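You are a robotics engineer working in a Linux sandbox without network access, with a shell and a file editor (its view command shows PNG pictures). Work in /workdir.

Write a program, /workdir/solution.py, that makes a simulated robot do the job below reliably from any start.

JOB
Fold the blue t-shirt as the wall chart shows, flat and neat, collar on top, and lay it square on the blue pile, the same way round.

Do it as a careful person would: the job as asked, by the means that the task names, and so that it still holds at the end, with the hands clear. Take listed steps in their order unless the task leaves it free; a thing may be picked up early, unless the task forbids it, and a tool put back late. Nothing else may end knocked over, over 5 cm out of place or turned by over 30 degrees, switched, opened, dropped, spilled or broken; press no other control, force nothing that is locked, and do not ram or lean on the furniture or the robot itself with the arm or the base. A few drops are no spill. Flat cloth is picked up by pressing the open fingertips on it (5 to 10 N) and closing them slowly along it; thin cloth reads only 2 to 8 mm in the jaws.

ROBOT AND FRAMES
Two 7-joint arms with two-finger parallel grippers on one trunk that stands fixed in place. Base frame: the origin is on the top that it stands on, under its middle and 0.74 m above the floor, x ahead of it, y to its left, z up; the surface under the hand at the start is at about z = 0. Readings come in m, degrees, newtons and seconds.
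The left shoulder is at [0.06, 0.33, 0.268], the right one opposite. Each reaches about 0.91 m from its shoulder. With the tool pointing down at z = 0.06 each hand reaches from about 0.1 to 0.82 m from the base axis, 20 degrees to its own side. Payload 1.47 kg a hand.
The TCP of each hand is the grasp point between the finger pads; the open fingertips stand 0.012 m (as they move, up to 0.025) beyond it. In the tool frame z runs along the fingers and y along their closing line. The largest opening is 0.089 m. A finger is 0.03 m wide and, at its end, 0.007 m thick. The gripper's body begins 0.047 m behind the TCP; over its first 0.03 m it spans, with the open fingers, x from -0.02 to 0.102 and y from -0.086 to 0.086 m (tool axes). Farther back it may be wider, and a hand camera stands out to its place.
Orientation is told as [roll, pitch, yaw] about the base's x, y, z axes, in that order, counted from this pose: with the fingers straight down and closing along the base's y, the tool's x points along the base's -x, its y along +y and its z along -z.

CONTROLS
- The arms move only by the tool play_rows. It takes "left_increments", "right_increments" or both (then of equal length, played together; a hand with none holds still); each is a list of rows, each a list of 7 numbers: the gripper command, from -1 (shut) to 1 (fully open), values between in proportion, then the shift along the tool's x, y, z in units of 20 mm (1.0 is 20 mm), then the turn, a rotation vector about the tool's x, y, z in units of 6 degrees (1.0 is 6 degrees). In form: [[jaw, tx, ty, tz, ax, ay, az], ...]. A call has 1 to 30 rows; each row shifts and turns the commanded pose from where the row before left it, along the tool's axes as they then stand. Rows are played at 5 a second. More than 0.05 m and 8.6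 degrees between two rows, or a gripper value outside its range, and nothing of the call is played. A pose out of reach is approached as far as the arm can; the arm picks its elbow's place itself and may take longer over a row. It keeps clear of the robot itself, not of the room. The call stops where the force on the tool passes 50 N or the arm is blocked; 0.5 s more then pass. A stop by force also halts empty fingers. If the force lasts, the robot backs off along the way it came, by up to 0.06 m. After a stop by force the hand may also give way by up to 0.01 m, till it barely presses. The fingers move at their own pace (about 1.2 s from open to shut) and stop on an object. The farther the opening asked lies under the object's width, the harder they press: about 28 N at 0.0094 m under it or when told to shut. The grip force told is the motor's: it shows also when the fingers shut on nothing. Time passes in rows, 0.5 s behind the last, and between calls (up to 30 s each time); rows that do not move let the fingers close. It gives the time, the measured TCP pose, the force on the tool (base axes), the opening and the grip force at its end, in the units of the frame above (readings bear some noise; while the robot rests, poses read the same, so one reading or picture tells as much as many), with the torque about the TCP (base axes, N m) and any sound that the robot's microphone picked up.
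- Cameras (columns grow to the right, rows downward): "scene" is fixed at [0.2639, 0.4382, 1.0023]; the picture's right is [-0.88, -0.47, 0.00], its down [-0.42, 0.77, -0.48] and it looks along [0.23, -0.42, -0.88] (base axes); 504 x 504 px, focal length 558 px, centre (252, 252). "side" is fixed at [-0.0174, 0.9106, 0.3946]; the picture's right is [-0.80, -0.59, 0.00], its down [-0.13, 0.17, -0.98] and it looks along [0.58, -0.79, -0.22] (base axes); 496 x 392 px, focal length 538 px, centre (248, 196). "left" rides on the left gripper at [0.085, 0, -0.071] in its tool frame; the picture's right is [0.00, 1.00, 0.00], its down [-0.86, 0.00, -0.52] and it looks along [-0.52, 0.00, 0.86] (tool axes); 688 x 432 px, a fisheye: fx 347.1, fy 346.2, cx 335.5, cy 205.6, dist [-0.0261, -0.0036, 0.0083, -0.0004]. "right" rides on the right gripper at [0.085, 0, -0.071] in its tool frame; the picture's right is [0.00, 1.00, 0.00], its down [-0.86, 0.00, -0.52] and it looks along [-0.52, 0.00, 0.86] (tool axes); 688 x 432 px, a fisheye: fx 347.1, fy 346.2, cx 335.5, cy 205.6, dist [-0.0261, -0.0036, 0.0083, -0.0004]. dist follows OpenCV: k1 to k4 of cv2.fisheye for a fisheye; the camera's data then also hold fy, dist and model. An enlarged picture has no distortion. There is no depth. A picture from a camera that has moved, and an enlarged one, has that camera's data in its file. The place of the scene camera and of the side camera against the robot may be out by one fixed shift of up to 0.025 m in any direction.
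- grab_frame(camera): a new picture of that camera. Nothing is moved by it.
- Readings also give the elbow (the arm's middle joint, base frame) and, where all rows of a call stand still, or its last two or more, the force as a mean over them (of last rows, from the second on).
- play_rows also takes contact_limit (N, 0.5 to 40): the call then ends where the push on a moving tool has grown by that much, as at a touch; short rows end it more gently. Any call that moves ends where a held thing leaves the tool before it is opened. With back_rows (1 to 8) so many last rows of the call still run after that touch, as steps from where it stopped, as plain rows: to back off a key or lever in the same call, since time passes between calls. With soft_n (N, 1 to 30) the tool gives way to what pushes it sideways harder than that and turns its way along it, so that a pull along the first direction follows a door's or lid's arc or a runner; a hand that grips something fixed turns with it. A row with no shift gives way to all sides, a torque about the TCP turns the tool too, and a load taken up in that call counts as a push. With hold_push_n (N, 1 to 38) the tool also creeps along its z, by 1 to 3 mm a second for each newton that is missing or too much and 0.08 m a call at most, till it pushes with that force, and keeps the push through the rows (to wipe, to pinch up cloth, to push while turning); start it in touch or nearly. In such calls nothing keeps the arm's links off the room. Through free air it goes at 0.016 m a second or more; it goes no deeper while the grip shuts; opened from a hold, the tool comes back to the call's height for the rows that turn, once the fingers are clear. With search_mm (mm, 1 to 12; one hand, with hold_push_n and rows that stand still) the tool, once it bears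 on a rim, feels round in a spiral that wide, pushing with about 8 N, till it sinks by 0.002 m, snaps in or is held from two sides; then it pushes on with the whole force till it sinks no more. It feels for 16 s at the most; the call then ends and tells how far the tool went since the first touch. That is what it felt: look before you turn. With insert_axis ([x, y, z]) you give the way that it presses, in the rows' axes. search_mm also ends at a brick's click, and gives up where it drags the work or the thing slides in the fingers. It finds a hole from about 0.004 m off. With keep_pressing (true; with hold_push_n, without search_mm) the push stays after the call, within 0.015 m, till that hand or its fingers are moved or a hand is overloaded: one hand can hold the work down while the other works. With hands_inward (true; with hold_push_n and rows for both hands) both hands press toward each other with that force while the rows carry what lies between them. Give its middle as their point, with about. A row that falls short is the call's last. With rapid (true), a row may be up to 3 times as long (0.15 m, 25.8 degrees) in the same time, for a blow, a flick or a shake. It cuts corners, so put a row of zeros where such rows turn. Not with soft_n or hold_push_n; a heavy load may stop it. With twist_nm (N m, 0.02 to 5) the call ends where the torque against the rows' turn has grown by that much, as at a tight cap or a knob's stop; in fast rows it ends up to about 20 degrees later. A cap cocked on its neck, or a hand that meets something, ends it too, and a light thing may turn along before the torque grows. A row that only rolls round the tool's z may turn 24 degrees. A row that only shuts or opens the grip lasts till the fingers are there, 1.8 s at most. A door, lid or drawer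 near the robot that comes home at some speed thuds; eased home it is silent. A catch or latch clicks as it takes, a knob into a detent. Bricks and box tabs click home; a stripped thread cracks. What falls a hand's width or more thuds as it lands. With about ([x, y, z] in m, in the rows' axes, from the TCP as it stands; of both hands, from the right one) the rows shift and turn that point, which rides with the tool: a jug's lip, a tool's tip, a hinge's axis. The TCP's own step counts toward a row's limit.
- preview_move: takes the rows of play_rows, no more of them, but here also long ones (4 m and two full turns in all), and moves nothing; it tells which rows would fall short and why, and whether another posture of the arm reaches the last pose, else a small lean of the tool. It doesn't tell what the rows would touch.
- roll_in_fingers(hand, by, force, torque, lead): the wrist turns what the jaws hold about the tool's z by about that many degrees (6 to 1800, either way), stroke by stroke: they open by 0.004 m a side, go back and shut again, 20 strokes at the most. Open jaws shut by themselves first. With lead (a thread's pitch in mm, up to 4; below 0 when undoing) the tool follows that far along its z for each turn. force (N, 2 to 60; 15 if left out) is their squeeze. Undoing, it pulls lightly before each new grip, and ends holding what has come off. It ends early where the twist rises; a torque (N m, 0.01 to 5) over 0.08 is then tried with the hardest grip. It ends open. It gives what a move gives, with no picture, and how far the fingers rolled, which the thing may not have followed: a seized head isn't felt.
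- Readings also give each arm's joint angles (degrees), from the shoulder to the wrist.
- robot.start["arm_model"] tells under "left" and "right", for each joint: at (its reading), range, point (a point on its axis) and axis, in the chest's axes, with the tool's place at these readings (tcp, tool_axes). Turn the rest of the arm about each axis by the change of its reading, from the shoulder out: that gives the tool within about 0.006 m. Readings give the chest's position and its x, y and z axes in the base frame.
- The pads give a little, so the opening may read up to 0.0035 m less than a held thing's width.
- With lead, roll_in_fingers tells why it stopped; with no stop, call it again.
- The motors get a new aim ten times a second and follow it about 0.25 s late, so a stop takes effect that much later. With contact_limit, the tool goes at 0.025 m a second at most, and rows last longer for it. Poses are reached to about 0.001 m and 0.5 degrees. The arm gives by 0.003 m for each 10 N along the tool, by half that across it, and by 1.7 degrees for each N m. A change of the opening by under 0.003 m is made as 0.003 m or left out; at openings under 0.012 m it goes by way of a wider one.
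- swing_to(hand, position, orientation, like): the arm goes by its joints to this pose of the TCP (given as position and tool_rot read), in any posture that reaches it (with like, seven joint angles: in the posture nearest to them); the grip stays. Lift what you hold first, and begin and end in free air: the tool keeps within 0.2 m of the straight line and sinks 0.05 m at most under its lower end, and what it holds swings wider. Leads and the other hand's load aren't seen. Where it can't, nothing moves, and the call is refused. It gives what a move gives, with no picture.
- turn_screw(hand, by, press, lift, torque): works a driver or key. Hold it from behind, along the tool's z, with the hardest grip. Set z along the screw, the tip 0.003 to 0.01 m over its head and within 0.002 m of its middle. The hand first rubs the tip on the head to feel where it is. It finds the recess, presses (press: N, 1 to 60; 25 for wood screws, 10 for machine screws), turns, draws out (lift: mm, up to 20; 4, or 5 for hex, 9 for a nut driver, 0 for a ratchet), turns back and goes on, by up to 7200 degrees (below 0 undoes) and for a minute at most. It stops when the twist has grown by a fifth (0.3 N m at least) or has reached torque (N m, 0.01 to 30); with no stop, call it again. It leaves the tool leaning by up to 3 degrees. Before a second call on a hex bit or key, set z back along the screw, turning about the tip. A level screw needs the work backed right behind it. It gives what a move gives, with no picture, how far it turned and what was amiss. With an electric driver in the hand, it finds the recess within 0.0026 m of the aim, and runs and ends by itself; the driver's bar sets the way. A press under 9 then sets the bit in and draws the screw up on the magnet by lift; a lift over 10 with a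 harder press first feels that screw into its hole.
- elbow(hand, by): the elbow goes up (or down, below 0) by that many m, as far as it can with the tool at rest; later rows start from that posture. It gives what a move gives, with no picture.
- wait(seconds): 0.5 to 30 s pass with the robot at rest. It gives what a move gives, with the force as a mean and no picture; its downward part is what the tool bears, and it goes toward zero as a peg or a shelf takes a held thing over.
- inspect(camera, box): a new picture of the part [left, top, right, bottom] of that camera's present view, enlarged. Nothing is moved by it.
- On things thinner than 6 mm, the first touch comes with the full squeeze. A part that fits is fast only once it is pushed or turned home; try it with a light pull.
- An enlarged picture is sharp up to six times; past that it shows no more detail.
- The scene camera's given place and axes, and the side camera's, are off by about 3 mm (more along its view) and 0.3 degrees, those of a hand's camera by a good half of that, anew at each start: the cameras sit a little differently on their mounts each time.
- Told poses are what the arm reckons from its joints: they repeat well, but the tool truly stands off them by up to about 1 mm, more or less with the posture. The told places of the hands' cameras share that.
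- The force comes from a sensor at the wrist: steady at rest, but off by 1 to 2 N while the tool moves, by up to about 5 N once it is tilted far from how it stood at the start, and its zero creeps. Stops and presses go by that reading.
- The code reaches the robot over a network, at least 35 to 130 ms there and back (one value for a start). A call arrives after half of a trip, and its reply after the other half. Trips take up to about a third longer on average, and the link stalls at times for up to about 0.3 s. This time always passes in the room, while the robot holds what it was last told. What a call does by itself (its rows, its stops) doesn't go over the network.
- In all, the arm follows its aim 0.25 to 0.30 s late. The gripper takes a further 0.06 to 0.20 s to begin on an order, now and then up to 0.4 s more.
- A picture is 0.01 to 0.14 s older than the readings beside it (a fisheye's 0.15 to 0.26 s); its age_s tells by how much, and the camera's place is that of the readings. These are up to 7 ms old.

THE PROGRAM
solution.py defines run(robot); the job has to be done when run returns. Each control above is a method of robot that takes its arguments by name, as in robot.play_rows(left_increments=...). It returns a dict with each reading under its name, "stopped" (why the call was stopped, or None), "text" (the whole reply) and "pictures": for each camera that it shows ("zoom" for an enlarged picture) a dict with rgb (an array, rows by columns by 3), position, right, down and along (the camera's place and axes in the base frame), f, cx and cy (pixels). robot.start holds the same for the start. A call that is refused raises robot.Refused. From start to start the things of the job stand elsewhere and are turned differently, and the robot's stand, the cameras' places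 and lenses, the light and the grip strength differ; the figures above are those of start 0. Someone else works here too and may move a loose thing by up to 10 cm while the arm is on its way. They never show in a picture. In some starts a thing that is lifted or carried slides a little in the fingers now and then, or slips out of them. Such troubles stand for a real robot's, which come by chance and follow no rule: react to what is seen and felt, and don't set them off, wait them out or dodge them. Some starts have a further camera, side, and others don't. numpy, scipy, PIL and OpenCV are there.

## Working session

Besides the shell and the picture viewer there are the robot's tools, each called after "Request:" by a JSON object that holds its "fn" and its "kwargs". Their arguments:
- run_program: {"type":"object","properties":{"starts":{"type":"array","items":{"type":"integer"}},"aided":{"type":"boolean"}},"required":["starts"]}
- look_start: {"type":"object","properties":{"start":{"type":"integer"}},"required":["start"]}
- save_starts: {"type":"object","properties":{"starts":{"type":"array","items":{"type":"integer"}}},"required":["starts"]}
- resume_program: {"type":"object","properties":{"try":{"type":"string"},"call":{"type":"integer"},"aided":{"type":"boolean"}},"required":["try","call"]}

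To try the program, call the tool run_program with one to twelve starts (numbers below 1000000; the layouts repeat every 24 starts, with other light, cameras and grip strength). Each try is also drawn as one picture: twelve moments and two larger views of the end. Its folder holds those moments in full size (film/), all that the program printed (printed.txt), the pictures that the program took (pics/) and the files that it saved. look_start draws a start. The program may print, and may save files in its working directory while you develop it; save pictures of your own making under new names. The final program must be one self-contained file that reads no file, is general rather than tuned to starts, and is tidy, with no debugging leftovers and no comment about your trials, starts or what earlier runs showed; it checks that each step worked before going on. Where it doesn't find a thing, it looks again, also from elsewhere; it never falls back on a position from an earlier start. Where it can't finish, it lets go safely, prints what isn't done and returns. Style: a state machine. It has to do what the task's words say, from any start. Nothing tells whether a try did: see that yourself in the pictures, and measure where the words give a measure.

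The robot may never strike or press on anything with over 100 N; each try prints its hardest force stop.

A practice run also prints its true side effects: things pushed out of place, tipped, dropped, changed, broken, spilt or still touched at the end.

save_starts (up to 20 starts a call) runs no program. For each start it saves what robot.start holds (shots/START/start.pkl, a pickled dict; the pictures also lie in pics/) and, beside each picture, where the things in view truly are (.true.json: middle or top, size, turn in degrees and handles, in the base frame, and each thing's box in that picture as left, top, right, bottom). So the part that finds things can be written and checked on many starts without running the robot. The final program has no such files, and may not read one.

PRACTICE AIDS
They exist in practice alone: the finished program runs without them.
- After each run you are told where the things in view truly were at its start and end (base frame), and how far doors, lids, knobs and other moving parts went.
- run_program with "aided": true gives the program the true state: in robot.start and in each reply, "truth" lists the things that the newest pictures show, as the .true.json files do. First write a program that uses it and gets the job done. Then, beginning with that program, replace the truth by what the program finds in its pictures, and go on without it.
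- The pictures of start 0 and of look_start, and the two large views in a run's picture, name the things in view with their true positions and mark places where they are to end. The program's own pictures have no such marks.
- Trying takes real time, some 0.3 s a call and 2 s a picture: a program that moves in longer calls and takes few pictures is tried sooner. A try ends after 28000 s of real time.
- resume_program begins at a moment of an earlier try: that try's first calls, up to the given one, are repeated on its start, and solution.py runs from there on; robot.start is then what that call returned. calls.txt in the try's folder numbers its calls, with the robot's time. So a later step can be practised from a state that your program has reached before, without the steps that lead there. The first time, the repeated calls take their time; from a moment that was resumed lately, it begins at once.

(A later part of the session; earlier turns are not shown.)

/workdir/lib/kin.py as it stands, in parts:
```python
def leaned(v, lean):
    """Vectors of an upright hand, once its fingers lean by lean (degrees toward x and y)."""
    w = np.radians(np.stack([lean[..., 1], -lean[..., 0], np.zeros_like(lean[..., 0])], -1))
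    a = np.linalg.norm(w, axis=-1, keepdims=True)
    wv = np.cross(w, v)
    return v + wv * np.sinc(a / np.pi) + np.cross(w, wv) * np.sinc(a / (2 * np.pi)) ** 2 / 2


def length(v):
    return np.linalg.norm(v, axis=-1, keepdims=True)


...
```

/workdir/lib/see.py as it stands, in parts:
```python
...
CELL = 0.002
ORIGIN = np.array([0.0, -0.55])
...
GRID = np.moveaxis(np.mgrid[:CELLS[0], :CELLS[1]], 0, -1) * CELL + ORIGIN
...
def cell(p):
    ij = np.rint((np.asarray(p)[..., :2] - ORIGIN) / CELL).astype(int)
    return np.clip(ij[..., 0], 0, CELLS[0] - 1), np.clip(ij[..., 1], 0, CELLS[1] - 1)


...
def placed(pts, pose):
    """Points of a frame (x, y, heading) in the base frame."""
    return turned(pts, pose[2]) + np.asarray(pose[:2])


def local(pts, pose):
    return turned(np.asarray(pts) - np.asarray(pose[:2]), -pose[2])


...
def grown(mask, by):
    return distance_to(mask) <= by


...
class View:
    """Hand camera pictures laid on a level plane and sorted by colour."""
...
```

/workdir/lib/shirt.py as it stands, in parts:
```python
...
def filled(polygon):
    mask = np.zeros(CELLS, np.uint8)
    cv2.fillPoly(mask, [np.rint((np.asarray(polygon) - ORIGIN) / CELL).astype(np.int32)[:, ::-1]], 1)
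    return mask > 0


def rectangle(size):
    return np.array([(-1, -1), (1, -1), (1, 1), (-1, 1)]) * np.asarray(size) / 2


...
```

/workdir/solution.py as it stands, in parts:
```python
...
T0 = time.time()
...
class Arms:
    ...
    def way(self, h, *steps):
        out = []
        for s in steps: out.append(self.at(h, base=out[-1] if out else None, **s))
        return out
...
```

View /workdir/v/a.png

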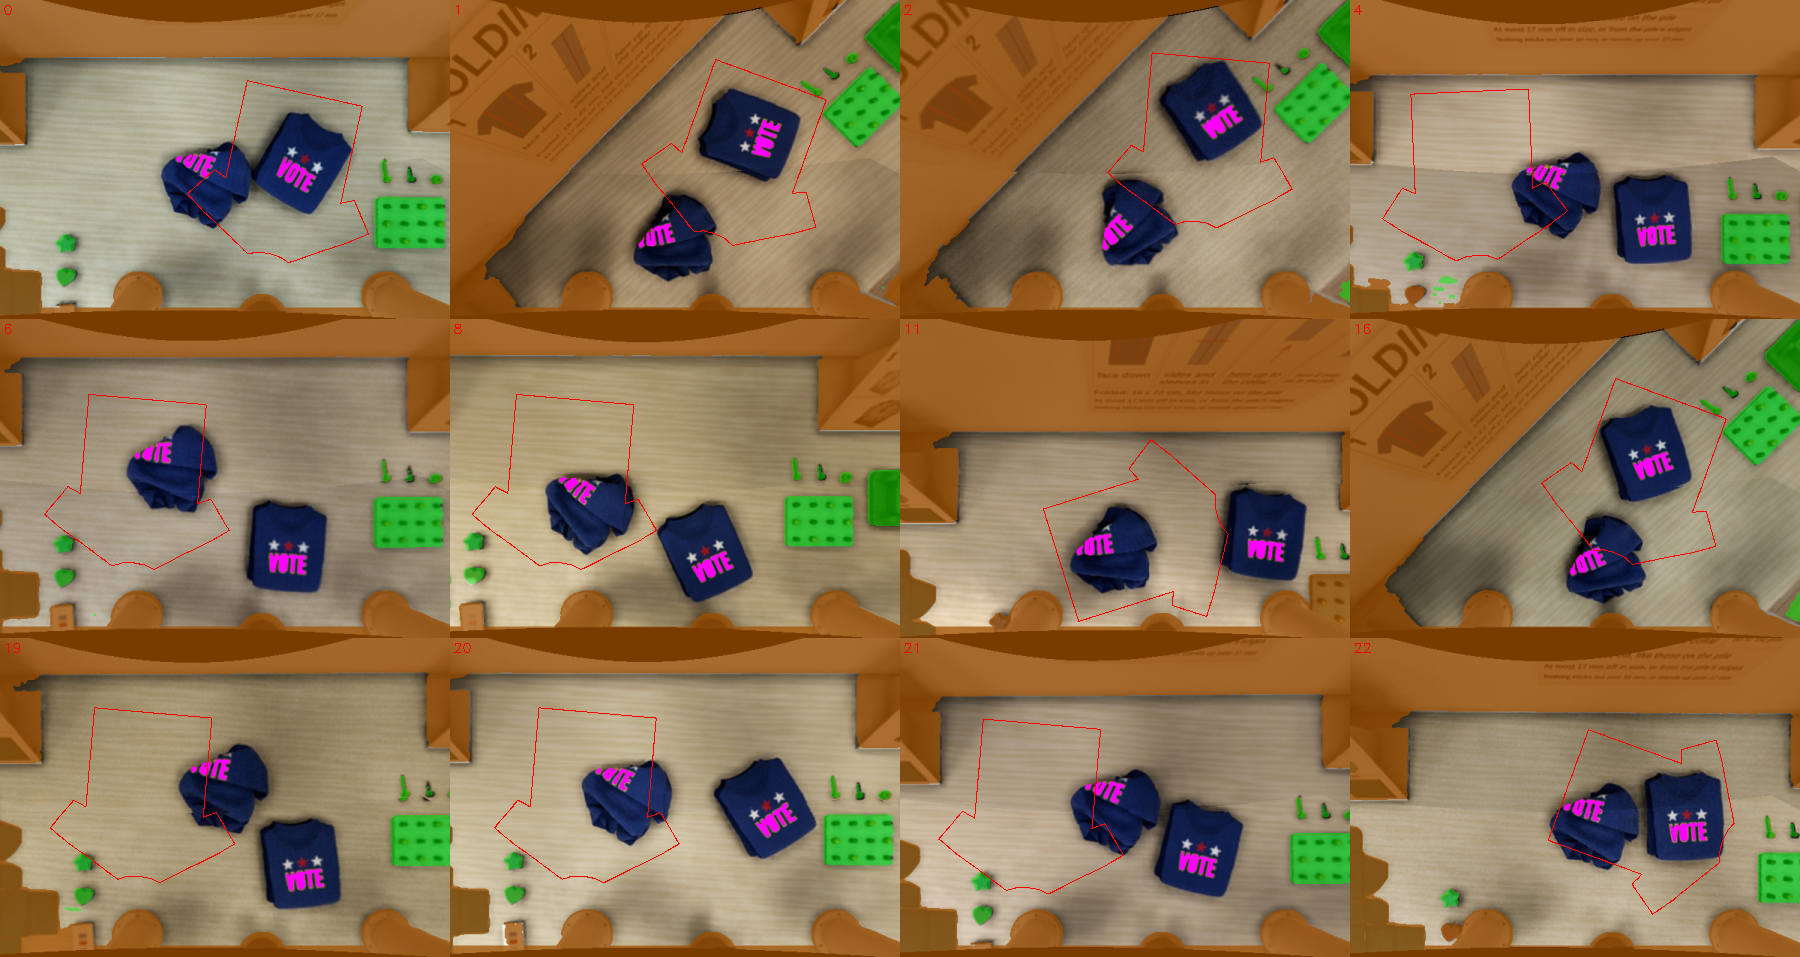

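```bash
cd /workdir; cat > lib/arms.py <<'E'
class Slipped(Exception):
    """A move did not go as it should; the shirt has to be looked at anew."""


class Arms:
    """Both arms. A pose is x, y, z, turn (heading of the camera's side), lean toward x, lean toward y."""

    def __init__(self, robot):
        self.robot = robot
        self.now = dict(robot.start)
        self.gap = {hand: OPEN for hand in HANDS}
        self.n = 0

    def call(self, name, tag="", **arguments):
        reply = getattr(self.robot, name)(**arguments)
        self.now.update(reply)
        self.n += 1  #DEV
        if name != "grab_frame": r = self.now; log(f"#{self.n} [{time.time()-T0:.0f}s t={r['time']:.1f}] {tag or name}", (reply.get('stopped') or '')[:70], *[f"| {h[0]} {self.pose(h)[:3]} {np.round(self.pose(h)[3:6]).astype(int)} F{r[h+'_wrist_force']} w{r[h+'_opening']*1000:.1f}" for h in HANDS])  #DEV
        return reply

    def picture(self, hand):
        return self.call("grab_frame", camera=hand)["pictures"][hand]

    def axes(self, hand):
        return Rot.from_euler("xyz", self.now[hand + "_tool_rot"], degrees=True).as_matrix() @ np.diag([-1.0, 1.0, -1.0])

    def pose(self, hand):
        p, R = np.array(self.now[hand + "_position"], float), self.axes(hand)
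        lean = unit(R[:2, 2]) * np.degrees(np.arctan2(np.hypot(*R[:2, 2]), -R[2, 2]))
        turn = heading(leaned(R[:, 0], -lean))
        rough = heading(p - 0.25 * R[:, 2] - SHOULDER[hand]) + SIDE[hand] * self.now[hand + "_joint angles"][6]
        return np.array([*p, rough + wrap(turn - rough), *lean])

    def holds(self, hand):
        return self.now[hand + "_opening"] > 0.0012

    def rows(self, hand, poses, gaps):
        p, R = self.pose(hand)[:3], self.axes(hand)
        rows = []
        for q, gap in zip(poses, gaps):
            Q = tool_axes(q[3], q[4:])
            rows.append([float(np.clip(2 * gap / OPEN - 1, -1, 1)), *(R.T @ (q[:3] - p) / 0.02).tolist(), *(Rot.from_matrix(R.T @ Q).as_rotvec(degrees=True) / 6).tolist()])
            p, R = q[:3], Q
        return rows

    def move(self, ways, gap=None, step=0.047, ease=1, rest=0, tag="move"):
        """Take each hand through its poses, the hands keeping time. ease rounds the way off over so many rows."""
        ways = {hand: np.vstack([self.pose(hand), way]) for hand, way in ways.items()}
        legs = np.stack([np.diff(way, axis=0) for way in ways.values()])
        clock = np.r_[0, np.cumsum(np.maximum(length(legs[..., :3]) / step, length(legs[..., 3:]) / 8.0).max(0) + 1e-3)]
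        ticks = np.linspace(0, clock[-1], int(np.ceil(clock[-1])) + 1)
        ticks = np.r_[[0] * (ease - 1), ticks[1:], [clock[-1]] * (ease - 1 + rest)]
        paths = {hand: np.stack([np.convolve(np.interp(ticks, clock, v), np.ones(ease) / ease, "valid") for v in way.T], -1) for hand, way in ways.items()}
        if gap is not None:
            self.gap.update({hand: gap for hand in ways})
        count = len(ticks) - ease + 1
        for first in range(0, count, 30):
            reply = self.call("play_rows", tag, **{hand + "_increments": self.rows(hand, path[first:first + 30], [self.gap[hand]] * 30) for hand, path in paths.items()})
            miss = max(np.linalg.norm(self.pose(hand)[:3] - path[first:first + 30][-1, :3]) for hand, path in paths.items())
            if miss > 0.004: log("   short", round(miss, 4), [np.round(self.now[h + "_joint angles"]) for h in ways])  #DEV
            if reply["stopped"] or miss > 0.02:
                return False
        return True

    def spin(self, turns):
        """Roll the hands about their fingers to these turns."""
        by = {hand: turn - self.pose(hand)[3] for hand, turn in turns.items()}
        count = int(np.ceil(max(map(abs, by.values())) / 23.0))
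        if count > 1:
            self.call("play_rows", "spin", **{hand + "_increments": [[min(2 * self.gap[hand] / OPEN - 1, 1), 0, 0, 0, 0, 0, -angle / count / 6]] * count for hand, angle in by.items()})

    def pinch(self, shifts, push=7.0):
        """Press the fingertips on the cloth and close them slowly, each hand shifting by so much as it does."""
        share = np.linspace(0, 1, 6)
        rows = {hand + "_increments": self.rows(hand, self.pose(hand) + share[:, None] * np.r_[shift, 0, 0, 0, 0], self.gap[hand] * (1 - share)) for hand, shift in shifts.items()}
        self.gap.update({hand: 0.0 for hand in shifts})
        self.call("play_rows", "pinch", hold_push_n=push, **rows)
E
cat > lib/head.py <<'E'
import time  #DEV

import cv2
import numpy as np
from scipy import ndimage
from scipy.spatial.transform import Rotation as Rot
np.set_printoptions(precision=3, suppress=True, linewidth=200); T0 = time.time()  #DEV
def log(*a):  #DEV
    with open("log.txt", "a") as f: print(*a, file=f)  #DEV

HANDS = ("left", "right")
SIDE = {"left": 1.0, "right": -1.0}
SHOULDER = {hand: np.array([0.06, 0.33 * SIDE[hand], 0.268]) for hand in HANDS}
BASE_RADIUS = 0.066
OPEN = 0.0888
CAMERA_ON_HAND = np.array([0.085, 0.0, -0.071])


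def unit(v):
    return np.asarray(v, float) / max(np.linalg.norm(v), 1e-9)


def heading(v):
    return float(np.degrees(np.arctan2(v[1], v[0])))


def toward(deg):
    return np.stack([np.cos(np.radians(deg)), np.sin(np.radians(deg))], -1)


def wrap(deg):
    return (deg + 180.0) % 360.0 - 180.0


def tool_axes(turn, lean):
    return (Rot.from_rotvec([lean[1], -lean[0], 0.0], degrees=True) * Rot.from_euler("z", turn, degrees=True)).as_matrix() @ np.diag([1.0, -1.0, -1.0])


def project(camera, points):
    """Pixels of points in a hand camera's fisheye picture; far outside it for those out of sight."""
    q = (points - np.asarray(camera["position"])) @ np.array([camera["right"], camera["down"], camera["along"]], float).T
    r = np.hypot(q[..., 0], q[..., 1])
    angle = np.arctan2(r, q[..., 2])
    scale = angle * np.polyval([*camera["dist"][::-1], 1.0], angle**2) / np.maximum(r, 1e-9)
    scale = np.where(angle < 1.0, scale, 1e3)
    return np.stack([camera["cx"] + camera["f"] * q[..., 0] * scale, camera["cy"] + camera["fy"] * q[..., 1] * scale], -1)


E
sed -i '/^from scipy import ndimage/d; /^BASE_RADIUS/d' lib/see.py
cat > lib/dev.py <<'E'
import json,pickle,sys,glob,os
for _f in ('head','see','shirt','kin','arms'): exec(open(f'/workdir/lib/{_f}.py').read())
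from lib.mont import mont
def load(f):
    f=f.replace('.png','').replace('.json','')
    c=json.load(open(f+'.json')); c['rgb']=cv2.imread(f+'.png')[...,::-1].copy(); return c
def start(s): return pickle.load(open(f'/workdir/shots/{s}/start.pkl','rb'))
def truth(s): return json.load(open(f'/workdir/shots/{s}/pics/000_scene.true.json'))['things']
def show(im,box=(0.0,0.85,-0.5,0.7),k=1.0,marks=(),text=None):
    """grid image -> display (up=+x,left=+y), bgr"""
    i0,j0=cell(np.array([box[0],box[2]])); i1,j1=cell(np.array([box[1],box[3]]))
    o=cv2.resize(np.ascontiguousarray(np.clip(im,0,255).astype(np.uint8)[i0:i1,j0:j1][::-1,::-1,::-1]),None,fx=k,fy=k,interpolation=cv2.INTER_CUBIC if k>=1 else cv2.INTER_AREA)
    for pts,col in marks:
        for p in np.atleast_2d(pts):
            cv2.circle(o,(int(((j1-1)-(p[1]-ORIGIN[1])/CELL+.5)*k),int(((i1-1)-(p[0]-ORIGIN[0])/CELL+.5)*k)),(0 if k<1.2 else 1) if np.ndim(pts)>1 else 3,col,-1)
    for n,t in enumerate((text or '').split('\n')): cv2.putText(o,t,(3,14+15*n),0,0.45,(0,0,255),1)
    return o
SURVEYS=[0,1,2,4,6,8,11,16,19,20,21,22]
def survey(s): return [load(f'/workdir/runs/007_start{s}/pics/{n}') for n in ('005_left','008_left','006_right','009_right')]
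E
cat > lib/build.sh <<'E'
#!/bin/bash
cd /workdir; cat lib/head.py lib/see.py lib/shirt.py lib/kin.py lib/arms.py "$@" > solution.py; python3 -m py_compile solution.py && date
E
cat > t.py <<'E'
from lib.dev import *
# print geometry on the pile
for s in SURVEYS:
    T=[t for t in truth(s) if t['name'].startswith('folded')][0]; P=np.array([*T['centre'][:2],T['yaw']+90])
    out=[]
    for pics in (survey(s)[:2],survey(s)[2:]):
        v=View(pics,0.042); m=filled(placed(rectangle([0.2,0.16]),P)); g=local(GRID[v.gold&m],P); r=local(GRID[v.red&m],P)
        w,V=np.linalg.eigh(np.cov(g.T)); ink=local(GRID[v.ink&m&~grown(v.gold,0.006)],P)
        out+=[g.mean(0),round(len(g)*4),round(heading(V[:,0]*np.sign(V[0,0])),1),r.mean(0),len(r)*4]
    print(s,*out,np.percentile(g,[1,99],axis=0).T.ravel(),np.percentile(ink,[2,98],axis=0).T.ravel())
E
python3 t.py
```

```text
0 [-0.041  0.002] 2680 -1.6 [ 0.003 -0.   ] 324 [-0.034  0.006] 2608 1.0 [0.007 0.005] 332 [-0.057 -0.014 -0.04   0.049] [-0.003  0.018 -0.041  0.051]
1 [-0.032  0.01 ] 2700 1.8 [0.009 0.009] 368 [-0.039  0.002] 2644 1.4 [0.003 0.001] 396 [-0.062 -0.018 -0.042  0.044] [-0.009  0.015 -0.045  0.047]
2 [-0.029  0.005] 2952 1.4 [0.013 0.005] 388 [-0.04 -0.  ] 2452 2.3 [ 0.002 -0.001] 364 [-0.063 -0.019 -0.044  0.042] [-0.009  0.014 -0.045  0.044]
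4 [-0.035  0.01 ] 2408 0.9 [0.006 0.009] 332 [-0.04  -0.002] 2444 1.4 [ 0.002 -0.004] 368 [-0.062 -0.019 -0.046  0.04 ] [-0.009  0.013 -0.049  0.042]
6 [-0.04   0.005] 2748 1.7 [0.001 0.004] 364 [-0.034  0.004] 2852 1.0 [0.007 0.002] 384 [-0.057 -0.013 -0.04   0.046] [-0.004  0.019 -0.044  0.048]
8 [-0.035  0.008] 2820 1.7 [0.007 0.006] 360 [-0.036 -0.001] 2868 1.9 [ 0.005 -0.004] 368 [-0.06  -0.015 -0.047  0.04 ] [-0.007  0.016 -0.05   0.043]
11 [-0.046  0.012] 2752 1.0 [-0.005  0.012] 340 [-0.038  0.004] 3100 0.3 [0.003 0.003] 372 [-0.062 -0.017 -0.041  0.047] [-0.008  0.014 -0.043  0.048]
16 [-0.037  0.012] 2688 1.5 [0.004 0.011] 336 [-0.035  0.005] 2604 1.6 [0.008 0.004] 384 [-0.058 -0.014 -0.04   0.047] [-0.004  0.019 -0.042  0.05 ]
19 [-0.037  0.007] 2580 0.7 [0.004 0.006] 368 [-0.037  0.   ] 2592 0.6 [ 0.004 -0.002] 380 [-0.06  -0.017 -0.044  0.042] [-0.009  0.015 -0.049  0.045]
20 [-0.035  0.005] 2732 2.8 [0.007 0.005] 436 [-0.04   0.003] 2540 1.9 [0.003 0.001] 424 [-0.063 -0.019 -0.042  0.045] [-0.01   0.014 -0.045  0.048]
21 [-0.039  0.01 ] 2668 2.0 [0.002 0.01 ] 364 [-0.035  0.   ] 2736 1.6 [ 0.007 -0.002] 364 [-0.058 -0.014 -0.045  0.042] [-0.005  0.018 -0.047  0.044]
22 [-0.037  0.012] 2404 -0.1 [0.004 0.011] 332 [-0.041  0.005] 2524 1.1 [0.001 0.004] 348 [-0.063 -0.02  -0.039  0.046] [-0.009  0.011 -0.042  0.048]
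```

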